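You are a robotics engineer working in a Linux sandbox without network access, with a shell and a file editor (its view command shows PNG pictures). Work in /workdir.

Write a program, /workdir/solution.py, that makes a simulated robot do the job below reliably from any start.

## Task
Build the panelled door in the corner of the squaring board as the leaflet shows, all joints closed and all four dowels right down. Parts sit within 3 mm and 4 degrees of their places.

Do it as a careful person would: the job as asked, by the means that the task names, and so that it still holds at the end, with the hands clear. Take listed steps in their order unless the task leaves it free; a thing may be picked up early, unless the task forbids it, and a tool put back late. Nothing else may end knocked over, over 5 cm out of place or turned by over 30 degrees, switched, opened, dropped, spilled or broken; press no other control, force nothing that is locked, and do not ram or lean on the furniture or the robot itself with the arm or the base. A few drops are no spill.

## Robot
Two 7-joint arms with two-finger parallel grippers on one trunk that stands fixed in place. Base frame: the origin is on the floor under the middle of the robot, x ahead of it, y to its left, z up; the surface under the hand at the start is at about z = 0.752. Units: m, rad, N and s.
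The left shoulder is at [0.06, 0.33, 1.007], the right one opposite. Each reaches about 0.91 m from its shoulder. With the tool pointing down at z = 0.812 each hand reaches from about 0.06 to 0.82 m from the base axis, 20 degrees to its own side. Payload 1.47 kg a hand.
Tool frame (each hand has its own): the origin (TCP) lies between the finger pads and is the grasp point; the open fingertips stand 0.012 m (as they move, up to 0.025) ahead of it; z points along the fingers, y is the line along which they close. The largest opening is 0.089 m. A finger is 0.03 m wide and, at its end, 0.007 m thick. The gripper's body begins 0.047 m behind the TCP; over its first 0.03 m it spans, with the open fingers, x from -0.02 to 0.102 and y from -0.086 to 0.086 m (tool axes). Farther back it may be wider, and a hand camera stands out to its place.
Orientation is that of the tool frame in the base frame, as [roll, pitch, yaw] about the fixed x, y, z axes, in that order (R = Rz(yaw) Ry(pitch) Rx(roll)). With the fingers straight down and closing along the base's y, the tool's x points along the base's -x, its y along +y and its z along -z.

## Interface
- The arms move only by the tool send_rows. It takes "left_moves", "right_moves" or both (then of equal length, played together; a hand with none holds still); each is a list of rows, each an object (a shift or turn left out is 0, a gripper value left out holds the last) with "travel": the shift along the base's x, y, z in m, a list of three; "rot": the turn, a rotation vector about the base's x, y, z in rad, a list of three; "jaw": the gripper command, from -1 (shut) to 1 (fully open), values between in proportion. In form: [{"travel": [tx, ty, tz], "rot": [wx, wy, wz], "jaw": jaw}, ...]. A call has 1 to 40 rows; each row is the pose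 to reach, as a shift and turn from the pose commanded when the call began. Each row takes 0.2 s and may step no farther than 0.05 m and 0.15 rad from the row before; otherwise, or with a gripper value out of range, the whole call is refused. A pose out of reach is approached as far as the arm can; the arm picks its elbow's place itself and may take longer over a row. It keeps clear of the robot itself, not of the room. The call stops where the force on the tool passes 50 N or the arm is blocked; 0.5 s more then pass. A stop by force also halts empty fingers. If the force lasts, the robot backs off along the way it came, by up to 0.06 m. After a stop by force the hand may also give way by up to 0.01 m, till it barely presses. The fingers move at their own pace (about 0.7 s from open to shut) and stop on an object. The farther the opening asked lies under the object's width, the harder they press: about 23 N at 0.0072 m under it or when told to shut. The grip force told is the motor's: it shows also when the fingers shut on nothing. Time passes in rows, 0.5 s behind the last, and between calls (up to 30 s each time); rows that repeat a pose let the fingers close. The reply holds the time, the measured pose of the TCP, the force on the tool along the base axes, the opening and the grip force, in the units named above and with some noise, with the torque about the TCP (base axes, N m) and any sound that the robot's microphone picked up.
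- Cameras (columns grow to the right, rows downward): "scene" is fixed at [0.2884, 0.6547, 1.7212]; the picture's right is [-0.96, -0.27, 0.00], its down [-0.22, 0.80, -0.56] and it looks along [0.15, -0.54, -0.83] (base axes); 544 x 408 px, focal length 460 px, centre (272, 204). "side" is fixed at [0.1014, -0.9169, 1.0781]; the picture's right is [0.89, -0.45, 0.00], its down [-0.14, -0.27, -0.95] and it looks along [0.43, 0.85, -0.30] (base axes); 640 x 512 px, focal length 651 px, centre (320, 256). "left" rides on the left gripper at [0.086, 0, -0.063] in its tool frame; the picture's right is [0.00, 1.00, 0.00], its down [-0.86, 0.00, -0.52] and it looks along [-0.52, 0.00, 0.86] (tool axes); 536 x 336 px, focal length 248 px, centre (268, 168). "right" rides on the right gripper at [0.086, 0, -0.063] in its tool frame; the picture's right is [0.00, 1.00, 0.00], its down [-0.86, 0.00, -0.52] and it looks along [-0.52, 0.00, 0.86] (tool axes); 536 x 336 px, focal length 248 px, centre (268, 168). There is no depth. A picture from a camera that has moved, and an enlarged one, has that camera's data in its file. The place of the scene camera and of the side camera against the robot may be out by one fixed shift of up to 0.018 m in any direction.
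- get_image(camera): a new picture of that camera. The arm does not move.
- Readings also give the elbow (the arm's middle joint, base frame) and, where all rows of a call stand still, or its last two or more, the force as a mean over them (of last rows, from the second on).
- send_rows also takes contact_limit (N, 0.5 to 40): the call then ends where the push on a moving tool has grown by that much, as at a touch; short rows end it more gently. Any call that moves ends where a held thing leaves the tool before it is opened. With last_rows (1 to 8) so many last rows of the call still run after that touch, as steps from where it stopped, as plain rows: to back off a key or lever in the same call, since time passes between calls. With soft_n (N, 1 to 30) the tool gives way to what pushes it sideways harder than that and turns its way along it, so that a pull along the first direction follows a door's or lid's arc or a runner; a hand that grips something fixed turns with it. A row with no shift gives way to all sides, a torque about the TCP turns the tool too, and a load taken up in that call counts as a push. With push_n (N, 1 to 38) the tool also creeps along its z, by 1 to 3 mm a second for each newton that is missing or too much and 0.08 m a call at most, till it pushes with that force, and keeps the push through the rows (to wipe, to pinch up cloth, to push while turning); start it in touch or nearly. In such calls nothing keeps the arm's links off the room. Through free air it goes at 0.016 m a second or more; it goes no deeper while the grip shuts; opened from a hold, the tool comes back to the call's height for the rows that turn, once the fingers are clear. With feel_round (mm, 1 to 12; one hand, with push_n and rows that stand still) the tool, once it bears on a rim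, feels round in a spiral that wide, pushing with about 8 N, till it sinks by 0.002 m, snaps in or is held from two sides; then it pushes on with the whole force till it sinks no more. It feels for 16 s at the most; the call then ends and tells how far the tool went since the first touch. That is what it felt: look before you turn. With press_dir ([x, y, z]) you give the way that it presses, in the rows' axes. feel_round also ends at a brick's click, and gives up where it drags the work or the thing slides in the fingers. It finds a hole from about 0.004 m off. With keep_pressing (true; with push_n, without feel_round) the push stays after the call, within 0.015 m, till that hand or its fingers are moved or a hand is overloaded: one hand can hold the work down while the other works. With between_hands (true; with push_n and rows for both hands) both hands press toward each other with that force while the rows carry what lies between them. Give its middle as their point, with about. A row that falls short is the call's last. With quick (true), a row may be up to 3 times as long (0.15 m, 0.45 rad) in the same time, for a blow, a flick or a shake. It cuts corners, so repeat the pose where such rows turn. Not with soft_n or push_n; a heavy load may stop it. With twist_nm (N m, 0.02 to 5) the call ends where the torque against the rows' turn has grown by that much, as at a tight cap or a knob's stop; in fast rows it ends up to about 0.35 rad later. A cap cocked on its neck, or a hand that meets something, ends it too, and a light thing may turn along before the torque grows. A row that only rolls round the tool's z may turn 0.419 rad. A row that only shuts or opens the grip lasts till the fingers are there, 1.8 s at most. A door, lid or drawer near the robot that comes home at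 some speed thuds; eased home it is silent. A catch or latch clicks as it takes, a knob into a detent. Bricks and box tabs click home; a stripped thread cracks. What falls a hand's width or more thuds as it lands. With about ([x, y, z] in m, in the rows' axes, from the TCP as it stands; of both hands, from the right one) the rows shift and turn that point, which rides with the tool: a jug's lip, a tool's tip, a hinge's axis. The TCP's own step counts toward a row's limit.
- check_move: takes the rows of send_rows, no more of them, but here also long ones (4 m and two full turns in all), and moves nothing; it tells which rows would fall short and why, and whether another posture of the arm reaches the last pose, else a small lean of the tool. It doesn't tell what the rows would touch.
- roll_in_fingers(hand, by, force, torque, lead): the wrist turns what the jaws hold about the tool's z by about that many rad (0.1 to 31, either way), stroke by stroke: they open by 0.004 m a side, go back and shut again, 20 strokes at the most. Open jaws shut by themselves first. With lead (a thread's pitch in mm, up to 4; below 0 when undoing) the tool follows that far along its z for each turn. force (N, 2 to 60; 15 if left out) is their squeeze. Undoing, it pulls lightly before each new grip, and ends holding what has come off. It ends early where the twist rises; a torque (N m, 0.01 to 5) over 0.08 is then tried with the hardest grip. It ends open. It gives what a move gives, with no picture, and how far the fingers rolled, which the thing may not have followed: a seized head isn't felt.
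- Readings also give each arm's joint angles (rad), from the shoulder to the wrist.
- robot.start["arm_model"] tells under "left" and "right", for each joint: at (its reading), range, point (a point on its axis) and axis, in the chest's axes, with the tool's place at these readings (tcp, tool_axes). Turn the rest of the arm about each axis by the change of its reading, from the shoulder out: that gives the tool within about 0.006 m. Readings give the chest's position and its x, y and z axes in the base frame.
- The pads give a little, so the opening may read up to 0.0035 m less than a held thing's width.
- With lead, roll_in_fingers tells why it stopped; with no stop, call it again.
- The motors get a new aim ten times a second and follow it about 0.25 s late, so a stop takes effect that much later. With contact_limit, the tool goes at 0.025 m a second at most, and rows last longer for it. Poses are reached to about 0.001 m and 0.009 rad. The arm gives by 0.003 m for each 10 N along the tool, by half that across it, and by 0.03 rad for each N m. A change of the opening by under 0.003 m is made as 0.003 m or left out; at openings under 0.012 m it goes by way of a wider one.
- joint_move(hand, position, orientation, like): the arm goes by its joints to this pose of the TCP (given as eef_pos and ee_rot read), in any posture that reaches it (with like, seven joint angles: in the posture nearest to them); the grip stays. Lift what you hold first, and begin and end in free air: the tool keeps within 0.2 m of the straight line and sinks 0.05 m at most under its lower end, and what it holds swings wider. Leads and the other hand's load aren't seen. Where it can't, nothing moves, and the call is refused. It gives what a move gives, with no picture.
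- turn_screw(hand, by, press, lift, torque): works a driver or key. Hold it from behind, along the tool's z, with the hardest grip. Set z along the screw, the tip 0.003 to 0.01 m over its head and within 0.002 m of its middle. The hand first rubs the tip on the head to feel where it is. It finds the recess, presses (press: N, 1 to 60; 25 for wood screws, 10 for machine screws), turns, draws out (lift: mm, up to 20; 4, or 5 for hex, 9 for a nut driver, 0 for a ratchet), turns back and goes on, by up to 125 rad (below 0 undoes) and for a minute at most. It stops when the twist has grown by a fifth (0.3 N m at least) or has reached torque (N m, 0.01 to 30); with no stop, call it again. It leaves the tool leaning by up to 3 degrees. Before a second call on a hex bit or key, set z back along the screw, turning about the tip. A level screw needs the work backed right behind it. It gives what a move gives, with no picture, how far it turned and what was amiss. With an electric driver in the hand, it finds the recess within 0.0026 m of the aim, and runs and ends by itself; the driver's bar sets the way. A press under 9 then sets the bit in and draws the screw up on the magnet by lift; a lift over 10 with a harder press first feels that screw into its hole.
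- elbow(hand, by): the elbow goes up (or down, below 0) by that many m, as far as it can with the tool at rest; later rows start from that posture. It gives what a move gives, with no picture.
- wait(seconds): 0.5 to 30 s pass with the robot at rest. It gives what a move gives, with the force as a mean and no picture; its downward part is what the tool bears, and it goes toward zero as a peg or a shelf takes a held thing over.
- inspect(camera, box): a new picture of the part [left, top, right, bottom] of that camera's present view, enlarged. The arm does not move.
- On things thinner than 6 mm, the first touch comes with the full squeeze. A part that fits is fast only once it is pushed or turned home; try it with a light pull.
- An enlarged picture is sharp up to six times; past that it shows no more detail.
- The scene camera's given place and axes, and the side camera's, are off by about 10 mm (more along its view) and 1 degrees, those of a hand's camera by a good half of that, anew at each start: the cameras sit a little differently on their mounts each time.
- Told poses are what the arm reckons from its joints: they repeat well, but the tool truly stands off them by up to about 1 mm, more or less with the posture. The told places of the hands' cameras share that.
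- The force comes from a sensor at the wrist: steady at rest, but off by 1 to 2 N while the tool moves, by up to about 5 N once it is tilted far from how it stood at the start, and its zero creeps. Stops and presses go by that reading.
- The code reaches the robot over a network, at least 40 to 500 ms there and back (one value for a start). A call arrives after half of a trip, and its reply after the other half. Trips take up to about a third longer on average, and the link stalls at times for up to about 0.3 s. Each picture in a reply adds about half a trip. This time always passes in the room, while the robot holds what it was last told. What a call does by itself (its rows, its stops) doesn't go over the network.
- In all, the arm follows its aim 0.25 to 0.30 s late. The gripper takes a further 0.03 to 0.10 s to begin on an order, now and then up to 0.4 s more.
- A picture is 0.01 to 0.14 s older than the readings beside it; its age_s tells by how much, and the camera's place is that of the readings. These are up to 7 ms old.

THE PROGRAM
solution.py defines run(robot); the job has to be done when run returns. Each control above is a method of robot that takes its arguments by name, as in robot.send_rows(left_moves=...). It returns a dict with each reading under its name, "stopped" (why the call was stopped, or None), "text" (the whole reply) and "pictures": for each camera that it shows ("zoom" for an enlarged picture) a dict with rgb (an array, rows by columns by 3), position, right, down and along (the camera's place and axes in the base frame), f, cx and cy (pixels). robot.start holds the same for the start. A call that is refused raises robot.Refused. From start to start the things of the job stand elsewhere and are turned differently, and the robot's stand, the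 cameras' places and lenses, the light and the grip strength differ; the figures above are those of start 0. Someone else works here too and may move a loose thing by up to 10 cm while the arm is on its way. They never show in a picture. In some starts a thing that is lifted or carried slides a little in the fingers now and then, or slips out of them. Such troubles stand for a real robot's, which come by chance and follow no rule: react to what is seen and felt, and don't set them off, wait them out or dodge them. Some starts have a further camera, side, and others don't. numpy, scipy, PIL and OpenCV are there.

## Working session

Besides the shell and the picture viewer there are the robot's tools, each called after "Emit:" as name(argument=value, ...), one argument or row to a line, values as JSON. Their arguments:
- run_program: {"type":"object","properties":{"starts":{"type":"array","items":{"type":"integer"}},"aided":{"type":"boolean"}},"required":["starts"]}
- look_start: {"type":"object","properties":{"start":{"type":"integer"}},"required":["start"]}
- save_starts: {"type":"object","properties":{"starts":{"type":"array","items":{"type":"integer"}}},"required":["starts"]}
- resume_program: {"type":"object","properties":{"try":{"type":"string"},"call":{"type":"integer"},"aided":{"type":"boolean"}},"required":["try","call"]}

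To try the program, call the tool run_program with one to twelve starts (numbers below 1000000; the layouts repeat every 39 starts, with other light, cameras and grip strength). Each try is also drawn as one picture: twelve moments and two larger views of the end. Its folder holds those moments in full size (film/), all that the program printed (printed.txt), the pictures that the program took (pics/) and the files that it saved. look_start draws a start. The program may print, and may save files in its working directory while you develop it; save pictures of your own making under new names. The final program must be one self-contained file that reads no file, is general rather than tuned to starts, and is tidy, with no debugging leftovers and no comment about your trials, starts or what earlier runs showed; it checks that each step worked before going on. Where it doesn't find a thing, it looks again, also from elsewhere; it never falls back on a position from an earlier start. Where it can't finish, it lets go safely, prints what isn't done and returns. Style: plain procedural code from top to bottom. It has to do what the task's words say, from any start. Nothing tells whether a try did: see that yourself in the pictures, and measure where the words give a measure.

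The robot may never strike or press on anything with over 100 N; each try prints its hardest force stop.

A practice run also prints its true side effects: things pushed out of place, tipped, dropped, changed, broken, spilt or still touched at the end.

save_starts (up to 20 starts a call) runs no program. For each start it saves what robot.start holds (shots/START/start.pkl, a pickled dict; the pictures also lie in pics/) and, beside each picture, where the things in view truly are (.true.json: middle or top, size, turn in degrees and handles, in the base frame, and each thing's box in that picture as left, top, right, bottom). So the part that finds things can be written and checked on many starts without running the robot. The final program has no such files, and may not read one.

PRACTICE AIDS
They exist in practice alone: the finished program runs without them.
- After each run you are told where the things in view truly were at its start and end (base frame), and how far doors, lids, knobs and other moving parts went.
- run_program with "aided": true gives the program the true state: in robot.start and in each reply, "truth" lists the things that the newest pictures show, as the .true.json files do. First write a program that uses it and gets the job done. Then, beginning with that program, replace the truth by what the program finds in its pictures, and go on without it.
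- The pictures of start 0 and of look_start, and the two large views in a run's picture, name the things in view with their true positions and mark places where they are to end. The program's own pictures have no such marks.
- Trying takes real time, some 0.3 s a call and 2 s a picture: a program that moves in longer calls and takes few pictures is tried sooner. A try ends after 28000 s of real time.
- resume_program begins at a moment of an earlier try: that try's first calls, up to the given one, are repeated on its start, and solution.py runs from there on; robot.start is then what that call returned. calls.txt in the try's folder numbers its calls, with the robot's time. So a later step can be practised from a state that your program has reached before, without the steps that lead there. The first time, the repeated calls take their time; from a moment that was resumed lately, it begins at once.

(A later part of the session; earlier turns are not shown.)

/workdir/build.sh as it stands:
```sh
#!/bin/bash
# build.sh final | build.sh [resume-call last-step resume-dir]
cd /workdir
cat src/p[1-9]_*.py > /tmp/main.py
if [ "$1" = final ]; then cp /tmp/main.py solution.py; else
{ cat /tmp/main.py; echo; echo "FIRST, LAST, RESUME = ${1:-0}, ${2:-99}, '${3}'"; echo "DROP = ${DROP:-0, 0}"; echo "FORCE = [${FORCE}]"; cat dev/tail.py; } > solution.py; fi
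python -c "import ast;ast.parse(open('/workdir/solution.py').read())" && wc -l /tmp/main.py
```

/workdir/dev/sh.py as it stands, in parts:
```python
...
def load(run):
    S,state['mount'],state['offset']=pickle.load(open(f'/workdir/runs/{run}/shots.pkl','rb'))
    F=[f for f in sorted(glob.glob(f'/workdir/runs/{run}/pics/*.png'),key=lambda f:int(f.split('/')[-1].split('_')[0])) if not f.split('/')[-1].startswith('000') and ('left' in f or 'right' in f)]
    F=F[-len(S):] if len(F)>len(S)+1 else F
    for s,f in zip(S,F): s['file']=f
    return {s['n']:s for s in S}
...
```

```bash
cd /workdir; for d in runs/032_*; do echo $d $(cat $d/printed.txt | cut -c1-100); done; ls runs/032_start29/pics | tail -6; sed -n 60,330p runs/032_start30/calls.txt | awk '{printf "%s:%s:%s ", $1,$2,substr($4,1,1)}'; ls runs/032_start30/pics | grep png | tr '\n' ' '
```

```text
runs/032_start20
runs/032_start21
runs/032_start22
runs/032_start23
runs/032_start24
runs/032_start25
runs/032_start26
runs/032_start27
runs/032_start28
runs/032_start29
runs/032_start30 Stopped: the first stile does not go into its place. Not done: the first stile, the left rail, the r
runs/032_start31
756_left.json
756_left.png
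788_right.json
788_right.png
792_right.json
792_right.png
60:77.8:s 61:78.9:w 62:78.9:g 63:111.8:j 64:112.7:s 65:113.8:w 66:113.8:g 67:115.2:s 68:117.1:s 69:118.1:s 70:119.0:s 71:123.1:s 72:124.9:s 73:126.3:s 74:127.3:s 75:128.3:s 76:129.3:w 77:129.4:g 78:131.2:j 79:132.8:j 80:133.8:s 81:135.4:j 82:137.1:j 83:138.3:s 84:140.5:s 85:149.1:s 86:152.3:s 87:153.4:s 88:155.3:j 89:157.7:j 90:159.6:s 91:164.3:j 92:167.4:s 93:168.4:s 94:169.1:s 95:173.5:j 96:175.6:j 97:176.6:s 98:178.3:j 99:180.9:j 100:182.9:s 101:185.0:s 102:186.2:s 103:187.4:s 104:188.6:s 105:189.7:w 106:189.7:g 107:191.1:s 108:192.1:w 109:192.2:g 110:194.2:j 111:195.2:s 112:196.2:w 113:196.3:g 114:198.9:j 115:200.6:s 116:201.7:w 117:201.7:g 118:203.9:j 119:204.9:s 120:206.0:w 121:206.0:g 122:207.5:j 123:208.6:s 124:210.8:s 125:212.0:s 126:213.2:s 127:215.8:j 128:218.2:j 129:220.1:s 130:224.8:j 131:228.0:s 132:228.9:s 133:230.2:s 134:234.6:j 135:236.7:j 136:237.7:s 137:239.2:j 138:241.8:j 139:243.8:s 140:245.9:s 141:247.1:s 142:248.4:s 143:249.7:s 144:250.7:w 145:250.8:g 146:252.1:s 147:253.2:w 148:253.2:g 149:255.3:j 150:256.2:s 151:257.3:w 152:257.3:g 153:259.2:j 154:260.2:s 155:261.2:w 156:261.3:g 157:263.4:j 158:264.4:s 159:265.4:w 160:265.5:g 161:266.9:j 162:268.1:s 163:270.2:s 164:271.6:s 165:272.8:s 166:274.7:j 167:276.2:j 168:277.4:s 169:282.0:j 170:285.1:s 171:285.9:s 172:286.7:s 173:290.7:j 174:292.8:j 175:293.7:s 176:295.3:j 177:297.9:j 178:299.8:s 179:302.0:s 180:303.2:s 181:304.4:s 182:305.6:s 183:306.6:w 184:306.7:g 185:308.0:s 186:309.1:w 187:309.1:g 188:311.2:j 189:312.2:s 190:313.2:w 191:313.3:g 192:315.1:j 193:316.1:s 194:317.1:w 195:317.2:g 196:319.3:j 197:320.2:s 198:321.3:w 199:321.4:g 200:322.8:j 201:324.0:s 202:326.1:s 203:327.3:s 204:328.5:s 205:331.1:j 206:332.7:j 207:334.6:s 208:338.4:j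 209:341.5:s 210:342.4:s 211:343.1:s 212:346.2:j 213:348.3:j 214:349.3:s 215:350.9:j 216:352.7:j 217:353.8:s 218:356.0:s 219:357.2:s 220:358.3:s 221:359.6:s 222:360.6:w 223:360.7:g 224:362.0:s 225:363.1:w 226:363.1:g 227:365.1:j 228:366.1:s 229:367.2:w 230:367.2:g 231:369.1:j 232:370.1:s 233:371.1:w 234:371.2:g 235:373.3:j 236:374.5:s 237:375.5:w 238:375.6:g 239:377.0:j 240:378.2:s 241:380.3:s 242:381.7:s 243:382.9:s 244:385.5:j 245:387.9:j 246:389.1:s 247:393.1:j 248:396.2:s 249:397.0:s 250:397.9:s 251:401.4:j 252:403.6:j 253:404.5:s 254:406.9:j 255:408.6:j 256:410.6:s 257:412.8:s 258:413.9:s 259:415.1:s 260:416.3:s 261:417.4:w 262:417.4:g 263:418.8:s 264:419.8:w 265:419.9:g 266:421.9:j 267:422.9:s 268:423.9:w 269:424.0:g 270:425.8:j 271:426.8:s 272:427.8:w 273:427.9:g 274:430.1:j 275:431.1:s 276:432.1:w 277:432.2:g 278:433.6:j 279:434.8:s 280:436.9:s 281:438.1:s 282:439.4:s 283:442.0:j 284:443.6:j 285:445.5:s 286:449.4:j 287:452.5:s 288:453.4:s 289:454.4:s 290:458.1:j 291:460.2:j 292:462.0:s 293:463.5:j 294:466.1:j 295:468.1:s 296:470.2:s 297:471.4:s 298:472.8:s 299:474.0:s 300:475.1:w 301:475.1:g 302:476.4:s 303:477.5:w 304:477.6:g 305:479.6:j 306:480.6:s 307:481.6:w 308:481.7:g 309:483.5:j 310:484.5:s 311:485.6:w 312:485.6:g 313:487.8:j 314:488.7:s 315:489.8:w 316:489.9:g 317:491.6:j 318:492.9:j 319:493.9:s 000_left.png 000_right.png 000_scene.png 000_side.png 009_right.png 013_right.png 018_right.png 023_right.png 028_right.png 033_right.png 038_right.png 046_left.png 051_left.png 056_left.png 061_left.png 066_left.png 071_left.png 076_left.png 081_left.png 094_left.png 131_right.png 134_right.png 139_right.png 143_right.png 147_right.png 176_right.png 179_right.png 183_right.png 188_right.png 192_right.png 220_right.png 223_right.png 227_right.png 231_right.png 235_right.png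 263_right.png 266_right.png 270_right.png 274_right.png 278_right.png 305_right.png 308_right.png 313_right.png 317_right.png 321_right.png 348_right.png 351_right.png 355_right.png 359_right.png 363_right.png 
```

View /workdir/runs/032_start30/film.png

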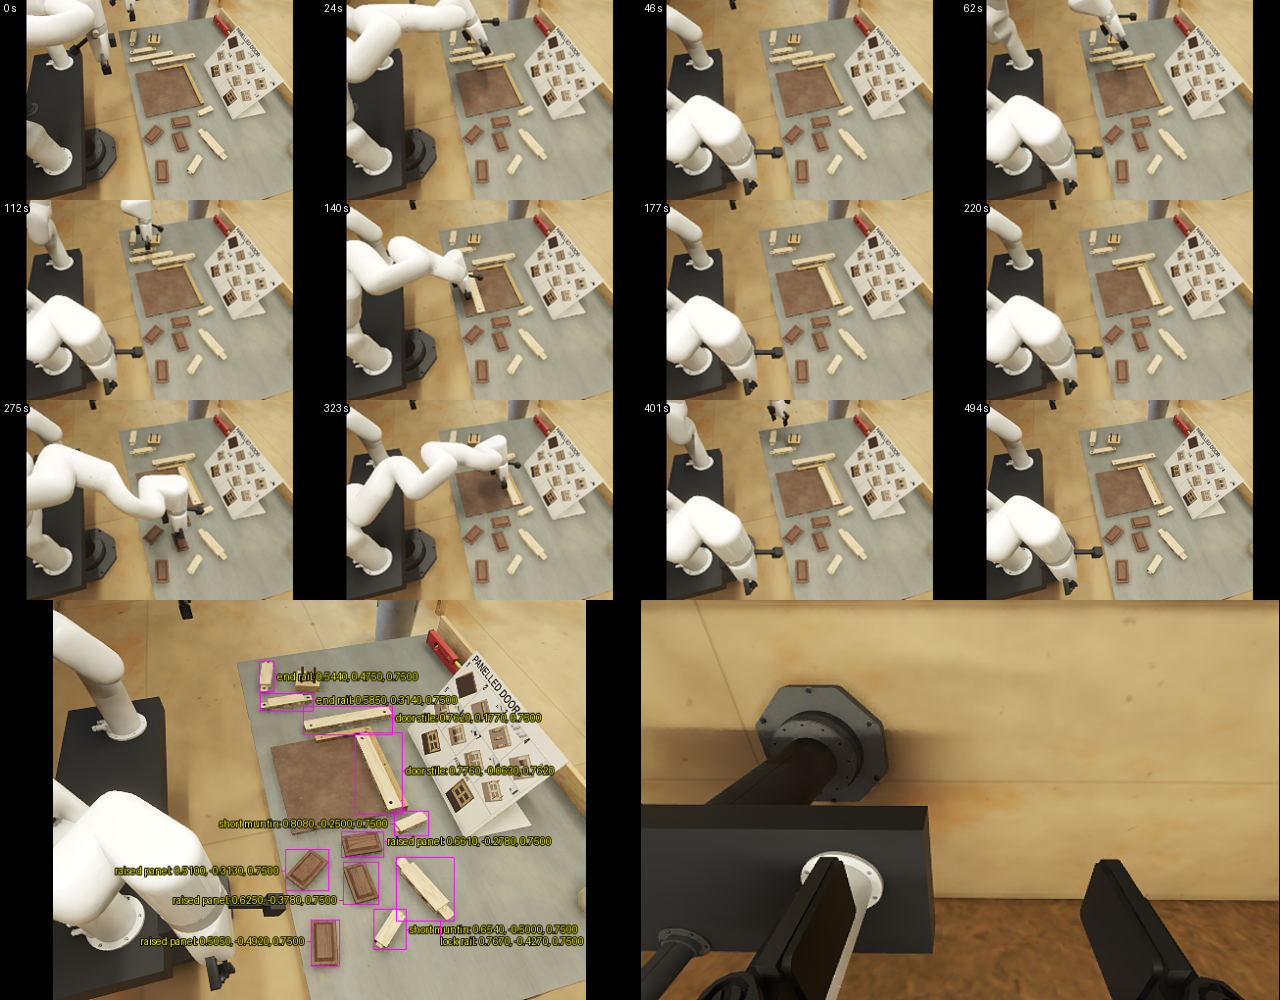

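View /workdir/runs/032_start29/film.png

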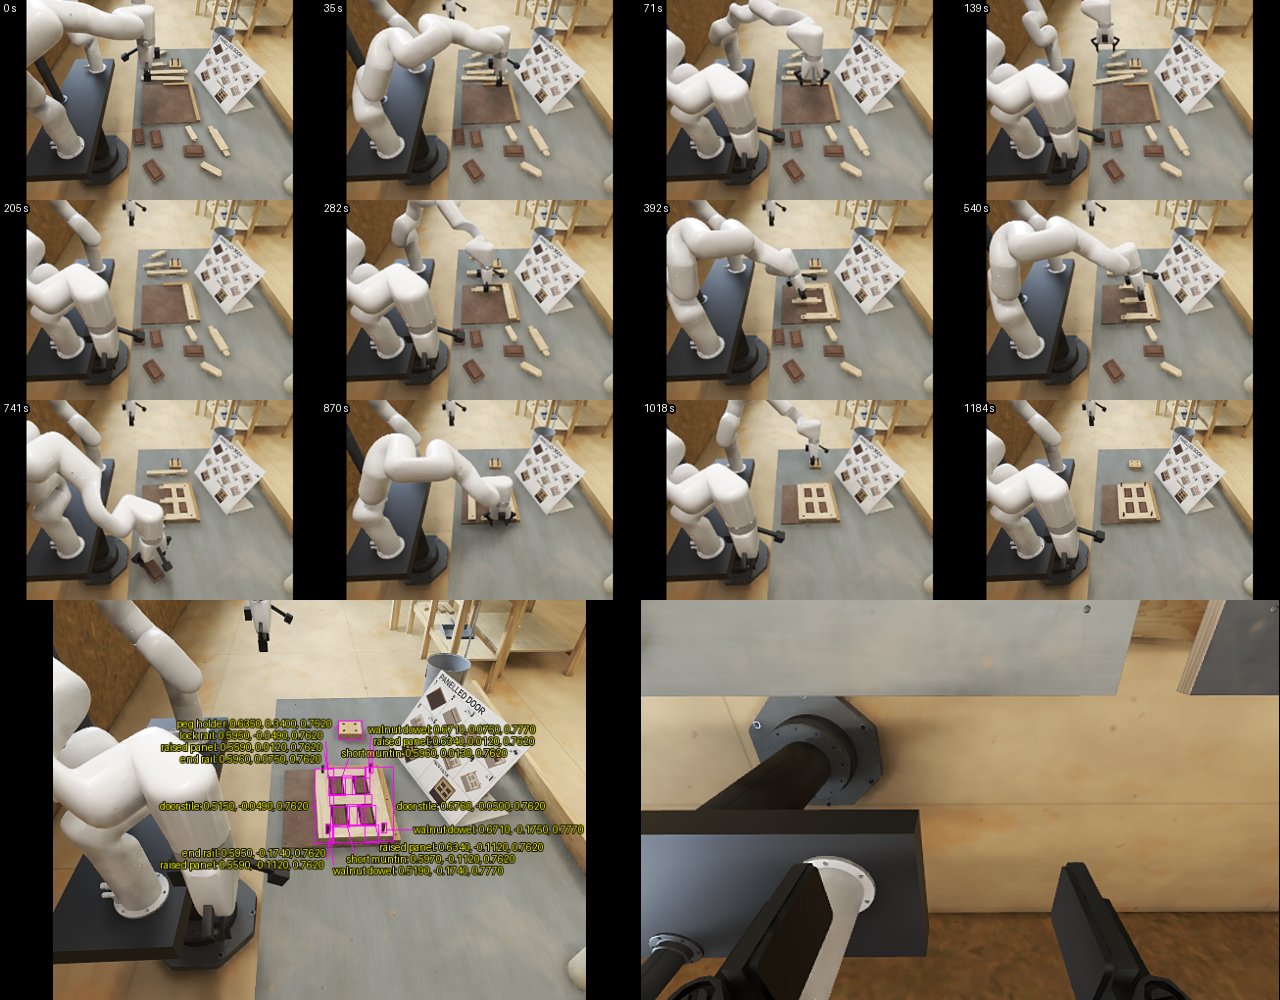

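```bash
cd /workdir && python - <<'EOF'
from PIL import Image
a=Image.open('runs/032_start29/pics/788_right.png').convert('RGB');b=Image.open('runs/032_start29/pics/792_right.png').convert('RGB')
import glob
f=Image.open(sorted(glob.glob('runs/032_start29/film/*'))[-1]).convert('RGB');print(f.size)
m=Image.new('RGB',(1608,1008))
m.paste(a.resize((804,504),Image.LANCZOS),(0,0));m.paste(b.resize((804,504),Image.LANCZOS),(804,0))
w,h=f.size
m.paste(f.crop((int(w*.4),int(h*.25),int(w*.75),int(h*.67))).resize((560,504),Image.LANCZOS),(0,504))
m.save('/tmp/a.png')
EOF
cp solution.py dev/v032.py; cp -r src dev/src_032; ./build.sh 0 1; sed -n 120,200p dev/tail.py; cat dev/lg.sh dev/ov.sh
```

```text
(640, 400)
1602 /tmp/main.py
    if name in open_slots(): log('!! NOT SET', name)
def check_door():
    mark(16, 'check'); _check()
def review():
    seen = []
    def spyfit(*a, **k):
        r = _fit(*a, **k)
        if len(a) > 4 and a[4] == 0.003: seen.append(r)
        return r
    globals()['fit'] = spyfit
    try: _review()
    finally: globals()['fit'] = _fit
    log('review', ' '.join('%s%.2f' % (t['kind'][0], np.nan_to_num(t['support'], nan=1).min()) for t in seen))
if FORCE:
    _plan = plan
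    def plan(thing, goals, start=None):
        if thing['kind'] in FORCE and not thing.get('dragged') and thing['pose'][2, 3] < BOARD_TOP - .005 and goals[0][2, 3] > 0 and DEV.get('fetching'): return None
        return _plan(thing, goals, start)
    _drag, _fetch = drag, fetch
    def drag(t): t['dragged'] = True; _drag(t)
    def fetch(*a):
        DEV['fetching'] = True
        try: _fetch(*a)
        finally: DEV['fetching'] = False
_run, _begin, _park = run, begin, park
def begin(robot):
    if not RESUME: return _begin(robot)
    saved, DEV['n'] = pickle.load(open('/workdir/runs/%s/state%d.pkl' % (RESUME, FIRST), 'rb'))
    state.update(saved, robot=robot, reply=robot.start)
    if 'earlier' in state: state['earlier'] = pickle.load(open('/workdir/runs/%s/earlier.pkl' % RESUME, 'rb'))
    command('wait', seconds=.5)
    state['aim'] = {hand: here(hand) for hand in SIDES}
    def once(h): globals()['park'] = _park
    globals()['park'] = once
def run(robot):
    DEV['t0'] = time.time()
    try: _run(Spy(robot))
    except Exception: log(traceback.format_exc()); print(traceback.format_exc()[-600:])
    log('==== end', DEV['n'], 'real', round(time.time() - DEV['t0']), 'cpu', round(time.process_time()))
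#!/bin/bash
# compact log: lg.sh run [from-step-regex]
sed -n "/==== step ${2:-0} /,/==== step ${3:-99} /p" /workdir/runs/$1/log.txt | sed 's/ j3,5,7 [-0-9. ]* t / t /; s/stopped in row \([0-9]*\) ([a-z]* hand): the force on the tool changed.*/STOP\1/' | grep -v ' picture ' | cut -c1-180
#!/bin/bash
# overview of a run: ov.sh 015
for d in /workdir/runs/$1_start*; do echo "## $(basename $d): $(grep '====' $d/log.txt | awk '{for(i=1;i<=NF;i++) if($i=="call"||$i=="end") n=$(i+1); if(NR>1) printf "%d ", n-p; p=n} END{print "| real",$(NF-2),"cpu",$NF}')"; grep -E "====|!! REF|False|<find_again|thud|sound|Traceback|Error|left the|reach" $d/log.txt | awk '/====/{h=$3;next} {print "  s" h, $0}' | sed 's/  */ /g; s/ j3,5,7 [-0-9. ]* t / t /' | cut -c1-${2:-150} | head -${3:-12}; head -3 $d/printed.txt; done
```

View /tmp/a.png

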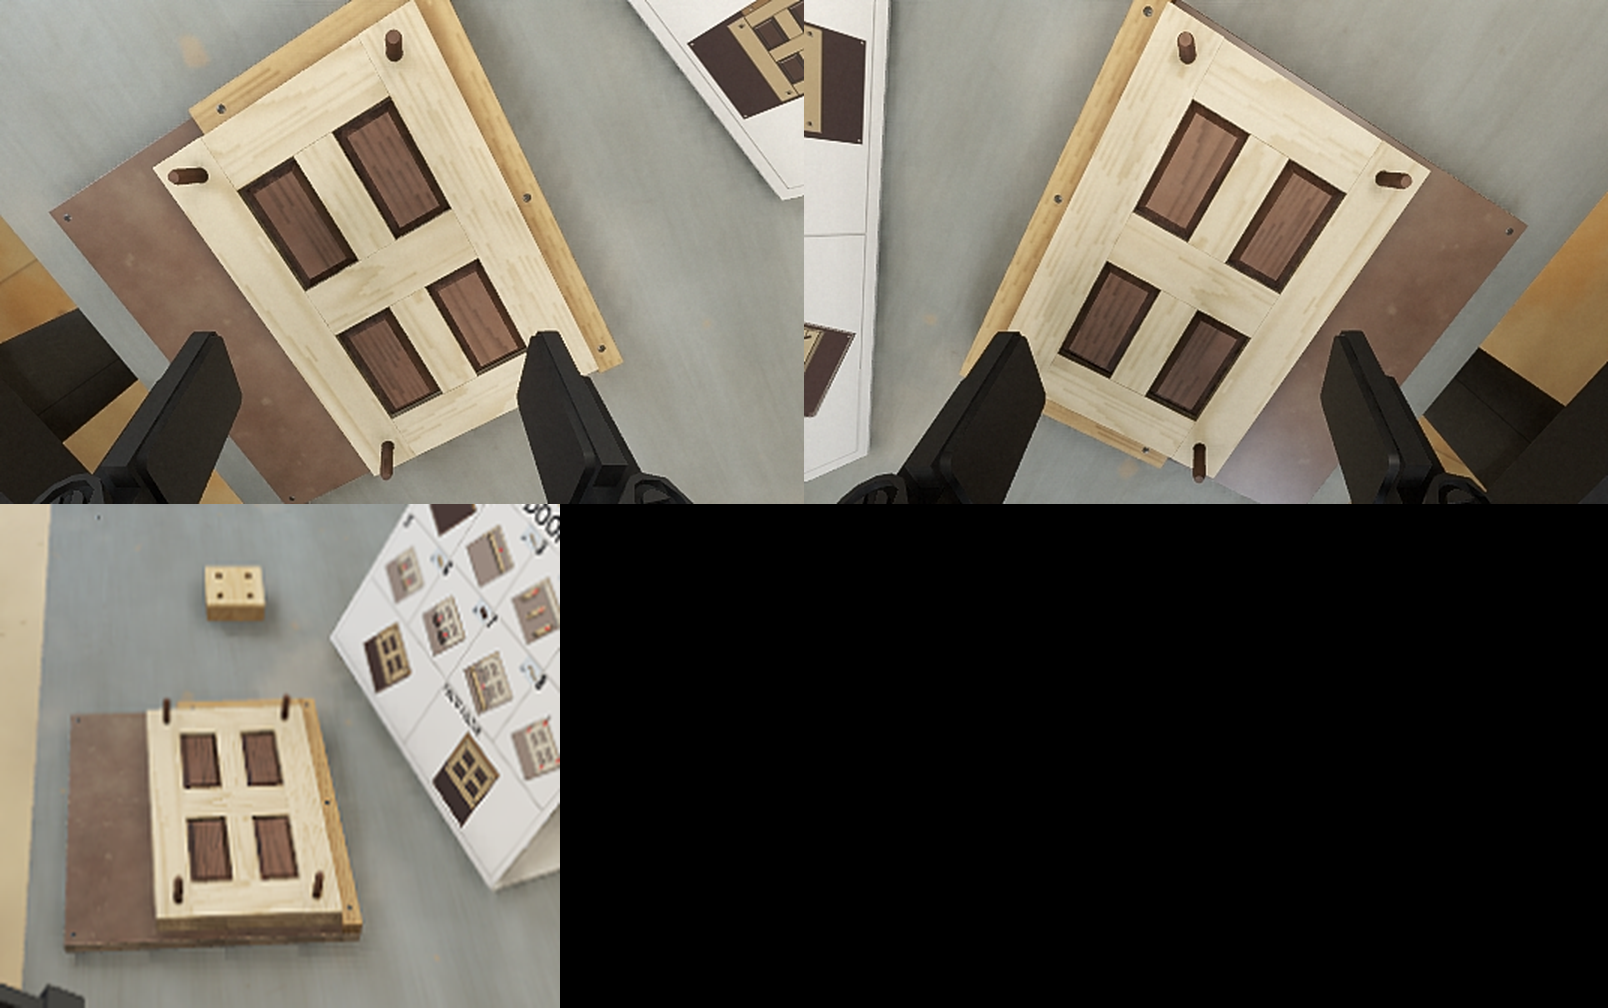

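Emit:
run_program(
  starts=[30],
  aided=true,
)

```text
start 30: the program ran to its end; ended at 491 s after 325 calls; force stops 0; side effects: none; picture: runs/033_start30/film.png
truly, at the start (base frame, m): door stile middle [0.762, 0.177, 0.75], turned 0.0 degrees; end rail middle [0.585, 0.314, 0.75], turned -90.0 degrees; short muntin middle [0.808, -0.25, 0.75], turned -168.0 degrees; raised panel middle [0.661, -0.278, 0.75], turned -5.0 degrees; raised panel middle [0.51, -0.313, 0.75], turned 37.0 degrees; door stile middle [0.627, 0.238, 0.75], turned 1.0 degrees; end rail middle [0.544, 0.475, 0.75], turned -15.0 degrees; short muntin middle [0.654, -0.5, 0.75], turned -141.0 degrees; raised panel middle [0.625, -0.378, 0.75], turned 92.0 degrees; raised panel middle [0.505, -0.492, 0.75], turned -103.0 degrees; lock rail middle [0.767, -0.427, 0.75], turned -160.0 degrees; walnut dowel middle [0.67, 0.43, 0.771], turned -108.0 degrees; walnut dowel middle [0.711, 0.417, 0.771], turned -108.0 degrees; walnut dowel middle [0.656, 0.388, 0.771], turned -108.0 degrees; walnut dowel middle [0.698, 0.375, 0.771], turned -108.0 degrees; peg holder middle [0.684, 0.403, 0.752], turned -108.0 degrees
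truly, at the end (base frame, m): door stile middle [0.762, 0.177, 0.75], turned 0.0 degrees; end rail middle [0.585, 0.314, 0.75], turned -90.0 degrees; short muntin middle [0.808, -0.25, 0.75], turned -168.0 degrees; raised panel middle [0.661, -0.278, 0.75], turned -5.0 degrees; raised panel middle [0.51, -0.313, 0.75], turned 37.0 degrees; door stile middle [0.776, -0.062, 0.762], turned -90.0 degrees; end rail middle [0.544, 0.475, 0.75], turned -15.0 degrees; short muntin middle [0.654, -0.5, 0.75], turned -141.0 degrees; raised panel middle [0.625, -0.378, 0.75], turned 92.0 degrees; raised panel middle [0.505, -0.492, 0.75], turned -103.0 degrees; lock rail middle [0.767, -0.427, 0.75], turned -160.0 degrees; walnut dowel middle [0.67, 0.43, 0.771], turned -108.0 degrees; walnut dowel middle [0.711, 0.417, 0.771], turned -108.0 degrees; walnut dowel middle [0.656, 0.388, 0.771], turned -108.0 degrees; walnut dowel middle [0.698, 0.375, 0.771], turned -108.0 degrees
Stopped: the first stile does not go into its place. Not done: the first stile, the left rail, the right rail, the lock rail, the far left panel, the far right panel, the left muntin, the right muntin, the near left panel, the near right panel, the second stile, the near right dowel, the far right dowel, the near left dowel, the far left dowel.
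```

```bash
cd /workdir && sed -n '/==== step 1 /,$p' runs/033_start30/log.txt | cut -c1-260 | head -90; grep -n -A16 'offset\|^board' runs/033_start30/log.txt | head -18
```

```text
==== step 1 the first stile after call 62 real 117 cpu 36
>take left stile cost 0.6 shift -30 z 27.1 ypr [0. 0. 0.] open 54 from (627.6 237.5 740.0 0.7) to B(220.0 156.0 0.0 90.0)
 #63 l J (597.7 236.7 867.4 0.7) F [-0.1, -0.2, 0.3] w 0.0889 0.1 j3,5,7 0.02 -0.01 0.19 t 106.0 
 #64 l 2 L (597.5 236.9 867.2 0.7) F [0.1, -0.1, 0.2] w 0.0889 0.0 j3,5,7 0.02 -0.01 0.19 t 107.0 
 #66 picture left
 confirm True stile (627.3 238.0 740.0 0.8) moved 0.6 [1. 1. 1.] 0.65 truth-est(-0.3 -0.0 0.0 0 tilt 0)
 #67 l 2 L (597.7 238.0 801.8 0.7) F [-0.1, -0.2, 0.4] w 0.0538 0.1 j3,5,7 0.02 -0.01 0.19 t 109.3 
 #68 l 1 L5 (597.7 237.9 766.9 0.7) F [0.1, -0.3, 0.3] w 0.0538 0.1 j3,5,7 0.02 -0.01 0.19 t 111.3 
 #69 l 1 L (597.4 238.0 766.6 0.9) F [-0.7, 0.2, 1.3] w 0.0402 18.5 j3,5,7 0.02 -0.01 0.19 t 112.3 
<take True
>carry 
 #70 l 1 L (596.9 237.9 791.7 0.7) F [0.0, -0.3, -1.1] w 0.0402 18.5 j3,5,7 0.02 -0.01 0.19 t 113.1 
 #71 l 15 L B(220.0 125.7 47.2 90.2) F [0.1, -0.1, -1.2] w 0.0402 19.0 j3,5,7 0.35 -0.30 -0.79 t 117.7 
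 #72 l 1 L3 B(219.8 125.6 26.8 89.7) F [0.1, -0.7, -0.7] w 0.0402 18.4 j3,5,7 0.34 -0.31 -0.79 t 119.6 stopped in row 1 (left hand): the force on the tool changed by as much as was asked; the commanded pose now li
 #73 l 1 L B(219.9 125.8 25.8 89.7) F [-0.5, -0.4, 0.2] w 0.0495 0.2 j3,5,7 0.34 -0.31 -0.79 t 121.3 
 #74 l 2 L B(220.5 125.4 75.5 89.8) F [-0.3, -0.4, 0.4] w 0.0495 0.0 j3,5,7 0.36 -0.28 -0.80 t 122.3 
 #75 l 2 L B(220.2 125.5 126.2 89.7) F [-0.6, -0.4, 0.3] w 0.0889 0.1 j3,5,7 0.38 -0.26 -0.82 t 123.3 
 #77 picture left
 confirm True stile B(219.9 156.4 0.0 89.8) moved 0.8 [1. 1. 1.] 0.65 truth-est(0.1 -1.0 0.0 0 tilt 0)
>push ('B(40.0 156.4 0.0 180.0)', array([0.2083, 0.07  , 0.003 ]))
 #78 l J (547.0 315.5 939.1 -47.4) F [-0.3, -0.6, 0.2] w 0.0889 0.0 j3,5,7 0.17 -0.02 -0.79 t 126.7 
 #79 l J (329.7 519.2 1007.1 0.1) F [-0.2, -0.3, 0.7] w 0.0889 0.1 j3,5,7 -0.01 0.01 -0.62 t 128.2 
 #80 l 2 L (329.9 520.2 1006.9 0.1) F [-0.1, -0.4, 0.3] w 0.0889 0.0 j3,5,7 -0.00 0.00 -0.61 t 129.9 
 #81 r J (496.2 -350.2 911.4 -0.1) F [0.4, -0.1, -0.2] w 0.0889 0.0 j3,5,7 0.02 0.01 -0.05 t 131.4 
 #82 r J B(265.8 157.1 63.9 179.8) F [0.1, -0.2, 0.0] w 0.0889 0.1 j3,5,7 0.29 -0.34 0.79 t 133.9 
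 #83 r 2 L B(265.7 156.1 64.1 179.8) F [0.2, -0.2, 0.0] w 0.0698 0.1 j3,5,7 0.29 -0.34 0.79 t 135.8 
 #84 r 2 L4 B(266.1 156.5 24.0 179.9) F [0.3, -0.1, 0.1] w 0.0698 0.0 j3,5,7 0.25 -0.39 0.84 t 138.0 
 #85 r 40 L8 B(106.3 156.7 23.3 179.8) F [-0.2, -0.3, -0.1] w 0.0698 0.0 j3,5,7 0.23 -0.33 0.61 t 146.6 
 #86 r 13 L8 B(57.2 155.8 23.4 -179.9) F [-0.3, -0.1, 0.4] w 0.0698 0.0 j3,5,7 0.22 -0.31 0.53 t 150.2 stopped in row 13 (right hand): the force on the tool changed by as much as was asked; the commanded pose now 
 #87 r 3 L B(62.3 156.7 74.4 -179.9) F [0.2, 0.0, 0.5] w 0.0698 0.1 j3,5,7 0.23 -0.30 0.53 t 151.6 
<push short -0.2
>push ('B(22.0 290.0 0.0 -90.0)', array([0.0194, 0.01  ]))
 #88 r J (596.0 -379.6 912.2 -0.0) F [0.3, -0.1, 0.0] w 0.0698 0.0 j3,5,7 -0.17 0.06 -0.13 t 154.2 
 #89 r J (330.5 -519.3 1007.0 0.0) F [0.0, -0.1, 0.0] w 0.0698 0.0 j3,5,7 -0.00 0.00 -0.61 t 155.8 
 #90 r 2 L (329.8 -519.9 1007.5 0.1) F [0.3, -0.3, 0.1] w 0.0889 0.1 j3,5,7 -0.00 0.00 -0.61 t 157.7 
 #91 l J (560.8 315.2 918.5 44.8) F [0.6, 0.1, 0.4] w 0.0889 0.0 j3,5,7 0.31 -0.16 0.95 t 161.6 
 !! REFUSED joint_move it found no way there; nothing moved
 #92 l 21 L B(80.5 41.0 114.6 -108.9) F [-0.1, -0.1, 0.4] w 0.0889 0.1 j3,5,7 0.17 -0.36 1.75 t 164.7  left hand out of reach, approached as far as the arm can: row 11 (row 11: the arm is stretched; short by 0.023 m and 0.035 rad)
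 #93 l 8 L4 B(80.6 41.9 115.1 -108.9) F [-0.5, -0.1, 0.1] w 0.0889 0.0 j3,5,7 0.17 -0.36 1.75 t 165.4  left hand out of reach, approached as far as the arm can: row 1 (row 1: the arm is stretched; short by 0.037 m and 0.035 rad)
 #94 l 8 L B(81.4 44.0 115.2 -108.9) F [-0.2, -0.2, 0.7] w 0.0889 0.0 j3,5,7 0.16 -0.35 1.74 t 166.2  left hand out of reach, approached as far as the arm can: row 1 (row 1: the arm is stretched; short by 0.036 m and 0.035 rad)
<push short 19.4
>push ('B(40.0 164.4 0.0 180.0)', array([0.008, 0.07 , 0.003]))
 #95 l J (588.7 373.7 933.9 37.4) F [-0.6, -0.1, 0.1] w 0.0889 0.0 j3,5,7 -0.18 -0.03 0.60 t 169.8 
 #96 l J (329.6 520.2 1007.2 -0.1) F [-0.1, -0.1, 0.4] w 0.0889 0.0 j3,5,7 0.00 -0.00 -0.61 t 172.1 
 #97 l 2 L (329.9 520.2 1007.2 -0.1) F [0.0, 0.0, 0.4] w 0.0889 0.0 j3,5,7 0.00 -0.00 -0.61 t 173.0 
 #98 r J (570.3 -405.3 916.7 0.0) F [0.2, -0.2, 0.3] w 0.0889 0.0 j3,5,7 -0.20 0.05 -0.18 t 175.4 
 #99 r J B(66.0 164.3 65.1 -179.7) F [0.0, 0.0, 0.0] w 0.0889 0.0 j3,5,7 -0.06 -0.01 0.39 t 177.3 
 #100 r 2 L B(65.1 164.5 63.7 -179.7) F [0.3, 0.0, -0.1] w 0.0698 0.0 j3,5,7 -0.06 -0.01 0.39 t 179.3 
 #101 r 2 L4 B(65.5 164.3 23.6 -179.7) F [0.1, -0.2, 0.0] w 0.0698 0.1 j3,5,7 -0.06 -0.01 0.40 t 181.5 
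 #102 r 3 L8 B(57.0 163.8 23.3 -179.9) F [-0.5, -0.2, 0.1] w 0.0698 0.1 j3,5,7 -0.06 -0.01 0.39 t 183.1 stopped in row 3 (right hand): the force on the tool changed by as much as was asked; the commanded pose now l
 #103 r 3 L B(61.9 164.9 74.2 -179.9) F [0.3, 0.0, 0.3] w 0.0698 0.0 j3,5,7 -0.06 -0.02 0.40 t 184.4 
<push short -0.3
#104 r 3 L B(43.2 165.0 134.7 180.0) F [0.3, -0.2, -0.2] w 0.0889 0.1 j3,5,7 -0.09 -0.05 0.42 t 185.8 
#106 picture right
confirm False stile B(20.6 162.1 0.0 90.1) moved 2.4 [1.   0.21 0.06] 0.67 truth-est(-4.9 -0.2 0.0 0 tilt 0)
>find_again ('right', 'stile', 'B(20.0 164.4 0.0 90.0)')
 #107 r 3 L B(30.5 164.5 185.4 -179.9) F [-0.2, -0.1, 0.1] w 0.0889 0.0 j3,5,7 -0.14 -0.11 0.46 t 188.3 
 #109 picture right
 #110 r J B(122.2 35.9 175.0 150.4) F [-0.3, 0.0, 0.8] w 0.0889 0.0 j3,5,7 -0.58 -0.34 1.44 t 191.4 
 #111 r 2 L B(122.3 35.4 174.8 150.5) F [-0.1, 0.2, 0.4] w 0.0889 0.0 j3,5,7 -0.58 -0.34 1.44 t 192.4 
 #113 picture right
 #114 r J B(98.3 251.1 216.1 105.1) F [0.4, -0.3, 0.0] w 0.0889 0.0 j3,5,7 -0.01 0.01 1.57 t 196.2 
 #115 r 2 L B(98.6 252.2 217.1 105.1) F [0.1, -0.4, 0.4] w 0.0889 0.0 j3,5,7 -0.01 0.01 1.57 t 197.9 
 #117 picture right
 confirm True stile B(20.7 157.1 0.0 90.1) moved 7.3 [0.97 1.   0.85] 2.73 truth-est(0.0 -0.1 0.0 0 tilt 0)
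<find_again ('B(20.7 157.1 0.0 90.1)', 'tilt 0', 'truth-est(0.0 -0.1 0.0 0 tilt 0)')
!! NOT SET the first stile
#118 r J B(110.9 145.5 175.3 -179.8) F [0.1, -0.4, -0.5] w 0.0889 0.1 j3,5,7 -0.02 -0.31 0.67 t 201.1 
#119 r 2 L B(110.8 145.4 175.6 -179.9) F [0.0, -0.1, -0.1] w 0.0889 0.1 j3,5,7 -0.02 -0.31 0.68 t 202.1 
#121 picture right
review 
==== step 1 the first stile after call 121 real 234 cpu 40
>push ('B(40.0 157.1 0.0 180.0)', array([0.0089, 0.07  , 0.003 ]))
 #122 r J B(66.2 157.2 63.7 -179.7) F [0.0, -0.5, 0.4] w 0.0889 0.1 j3,5,7 -0.01 -0.07 0.43 t 204.6 
 #123 r 2 L B(66.4 157.7 63.8 -179.8) F [0.1, -0.2, 0.2] w 0.0698 0.0 j3,5,7 -0.01 -0.07 0.43 t 205.8 
 #124 r 2 L4 B(66.5 157.3 23.9 -179.8) F [0.2, -0.4, 0.4] w 0.0698 0.0 j3,5,7 -0.01 -0.07 0.44 t 208.0 
 #125 r 3 L8 B(57.1 156.7 23.1 -179.9) F [-0.4, -0.4, -0.1] w 0.0698 0.1 j3,5,7 -0.01 -0.07 0.43 t 209.7 stopped in row 3 (right hand): the force on the tool changed by as much as was asked; the commanded pose now l
 #126 r 3 L B(62.1 157.5 74.1 180.0) F [0.0, -0.3, 0.6] w 0.0698 0.1 j3,5,7 -0.01 -0.07 0.43 t 211.0 
<push short -0.4
>push ('B(22.0 290.0 0.0 -90.0)', array([0.0201, 0.01  ]))
 #127 r J (594.4 -381.4 912.3 -0.1) F [0.4, 0.0, 0.3] w 0.0698 0.1 j3,5,7 -0.16 0.06 -0.13 t 212.9 
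 #128 r J (330.9 -520.2 1007.9 0.1) F [0.1, 0.1, 0.3] w 0.0698 0.0 j3,5,7 0.00 -0.00 -0.61 t 215.3 
 #129 r 2 L (329.9 -519.9 1007.1 0.1) F [0.2, -0.2, 0.1] w 0.0889 0.0 j3,5,7 0.00 -0.00 -0.61 t 217.3 
 #130 l J (560.4 315.5 918.3 45.0) F [-0.2, -0.2, 0.6] w 0.0889 0.1 j3,5,7 0.31 -0.16 0.95 t 220.9 
 !! REFUSED joint_move it found no way there; nothing moved
 #131 l 21 L B(80.3 42.2 115.7 -108.9) F [0.0, -0.2, 0.1] w 0.0889 0.1 j3,5,7 0.14 -0.32 1.74 t 224.6  left hand out of reach, approached as far as the arm can: row 11 (row 11: the arm is stretched; short by 0.023 m and 0.035 rad)
 #132 l 8 L4 B(80.8 43.2 114.9 -108.9) F [-0.3, -0.1, 0.2] w 0.0889 0.1 j3,5,7 0.12 -0.31 1.74 t 225.5  left hand out of reach, approached as far as the arm can: row 1 (row 1: the arm is stretched; short by 0.036 m and 0.035 rad)
 #133 l 8 L B(81.1 44.3 114.5 -108.9) F [0.1, -0.3, 0.2] w 0.0889 0.0 j3,5,7 0.12 -0.31 1.74 t 226.3  left hand out of reach, approached as far as the arm can: row 1 (row 1: the arm is stretched; short by 0.036 m and 0.035 rad)
<push short 20.1
>push ('B(40.0 165.1 0.0 180.0)', array([0.008, 0.07 , 0.003]))
50:board [0.7971 0.0952] 180 [0.91 0.98  nan] 0.0
51-leaflet [ 0.9331 -0.122 ] -1 [ 1.  1. nan] 0.0
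52-stile [0.6276 0.2375] 1 [0.99 1.   0.95] 0.8
53-stile [0.762  0.1761] 0 [1.   1.   0.93] 0.79
54-end rail [0.5854 0.3135] 0 [0.97 1.   0.95] 0.74
55-end rail [0.5445 0.4744] 75 [0.94 0.88 0.87] 0.7
56-lock rail [ 0.767  -0.4271] 109 [1.  0.7 nan] 0.54
57-holder [0.6842 0.4023] 73 [0.99 0.91  nan] 0.74
58-muntin [ 0.8077 -0.2498] 12 [ 1.  1. nan] 0.74
59-muntin [ 0.6541 -0.5   ] 39 [0.87 0.95  nan] 0.63
60-panel [ 0.6615 -0.2782] 175 [0.9  0.95  nan] 0.54
61-panel [ 0.6251 -0.378 ] 92 [0.94 0.86  nan] 0.49
62-panel [ 0.5099 -0.3128] 37 [0.89 0.89  nan] 0.46
63-panel [ 0.5053 -0.4916] 77 [0.93 0.83  nan] 0.43
64-dowel [0.6986 0.3747] 73 0 0.0
65-dowel [0.6566 0.3878] 73 0 0.0
66-dowel [0.7117 0.4167] 73 0 0.0
--
```

```bash
cd /workdir && cat dev/pt.py | head -40; python - <<'EOF'
import pickle,glob,numpy as np
exec(open('/tmp/main.py').read())
seen={}
for f in glob.glob('runs/*/state*.pkl'):
    d=f.split('/')[1]; n=int(d.split('start')[1])%39
    if n in seen: continue
    try: s,_=pickle.load(open(f,'rb'))
    except Exception: continue
    if not s['things'] or 'shoulder' not in s: continue
    b=s['things'][0]['pose']; seen[n]=(np.round(b[:2,3],3),np.round(s['shoulder']['left'],3))
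for n in sorted(seen): print(n,*seen[n])
EOF
```

```text
import pickle,time,sys
exec(open('/tmp/main.py').read())
np.set_printoptions(suppress=True,linewidth=200)
KN={'door stile':'stile','end rail':'end rail','lock rail':'lock rail','short muntin':'muntin','raised panel':'panel','peg holder':'holder','leaflet':'leaflet','walnut dowel':'dowel'}
L=pickle.load(open('dev/layouts.pkl','rb'));cal=pickle.load(open('dev/cal.pkl','rb'))
def setup(n):
    th=[]
    for t in L[n]:
        k=KN[t['name']];p=frame(*t['centre'][:2],t['foot_top_z'][0],np.radians(t['yaw']+(90 if 'rail' in k else 0)))
        if k=='leaflet': p=p@frame(yaw=PI/2)@frame(-.096)
        th.append({'kind':k,'pose':p})
    if not [t for t in th if t['kind']=='holder']:
        d=[t['pose'] for t in th if t['kind']=='dowel'];th.append({'kind':'holder','pose':frame(*np.mean([p[:2,3] for p in d],0),.74,heading(d[0]))})
    state.update(things=[{'kind':'board','pose':cal[n][1]['left'] if n in cal else frame(.6461,.0957,.752,PI)}]+th,active='left',shoulder={h:np.array([.06,s*.33,1.007]) for h,s in SIDES.items()})
def info(w):
    g=w['grip'];r=Rotation.from_matrix(g[:3,:3]).as_euler('ZYX',degrees=True)
    return '%s%.1f(s%.0f p%.0f r%.0f)'%(w['hand'][0],w['cost'],g[0,3]*1e3,r[1],r[2])
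if __name__=='__main__':
  for n in [0]+list(cal):
    setup(n);o=[];t0=time.time()
    for kind,e,s in [('stile',(.22,.156,PI/2),(.02,.145,PI/2)),('end rail',(.15,.045,PI),(.101,.02,PI)),('end rail',(.15,.26,0),(.101,.27,0)),('lock rail',(.15,.145,0),(.101,.145,0))]+[(k,(.235,v,PI/2),(u,v,PI/2)) for k,u in(('panel',.063),('muntin',.101),('panel',.139)) for v in BAYS]+[('stile',(.24,.145,-PI/2),(.182,.145,-PI/2))]:
        e=on_board(*e);s=on_board(*s);t=choose(kind,e);g=both_ways(kind,e)
        w=plan(t,g);x=''
        if not w: w=plan_by_stopover(t,g);x='S'
        o.append(kind[:3]+':'+x+(info(w) if w else 'NONE!!'))
        if 'rail' in kind: 
            w=plan(t,[s],e);o.append('>'+(info(w) if w else 'NONE!!'))
        t['pose']=t['slot']=s
    holes=sorted((on_board(u,v) for u,v in HOLES),key=lambda p:-distance(p,all_of('holder')[0]['pose']))
    for i,h in enumerate(holes):
        d=choose('dowel',h);w=plan(d,any_turn(h));x=''
        if not w and plan(d,any_turn(h),holes[-1]): w=plan(d,any_turn(holes[-1]));x='S'
        o.append('d:'+x+(info(w) if w else 'NONE!!'));d['pose']=d['slot']=h
    print(n,np.round(on_board(0,0)[:2,3],2),round(time.time()-t0),' '.join(o).replace('-0','0'))
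0 [0.647 0.096] [0.06  0.33  1.007]
1 [0.746 0.095] [0.06  0.33  1.007]
2 [0.695 0.145] [0.06  0.33  1.007]
3 [0.748 0.044] [0.06  0.33  1.007]
4 [0.697 0.146] [0.06  0.33  1.007]
5 [0.647 0.096] [0.06  0.33  1.007]
6 [ 0.647 -0.005] [0.06  0.33  1.007]
7 [0.746 0.145] [0.06  0.33  1.007]
8 [0.746 0.046] [0.06  0.33  1.007]
9 [0.647 0.145] [0.06  0.33  1.007]
10 [ 0.647 -0.005] [0.06  0.33  1.007]
11 [0.747 0.095] [0.06  0.33  1.007]
12 [0.647 0.046] [0.06  0.33  1.007]
13 [0.746 0.147] [0.06  0.33  1.007]
14 [0.747 0.095] [0.06  0.33  1.007]
15 [ 0.697 -0.054] [0.06  0.33  1.007]
16 [0.748 0.145] [0.06  0.33  1.007]
17 [ 0.697 -0.005] [0.06  0.33  1.007]
18 [0.696 0.196] [0.06  0.33  1.007]
19 [0.596 0.146] [0.06  0.33  1.007]
30 [0.797 0.095] [0.06  0.33  1.007]
```

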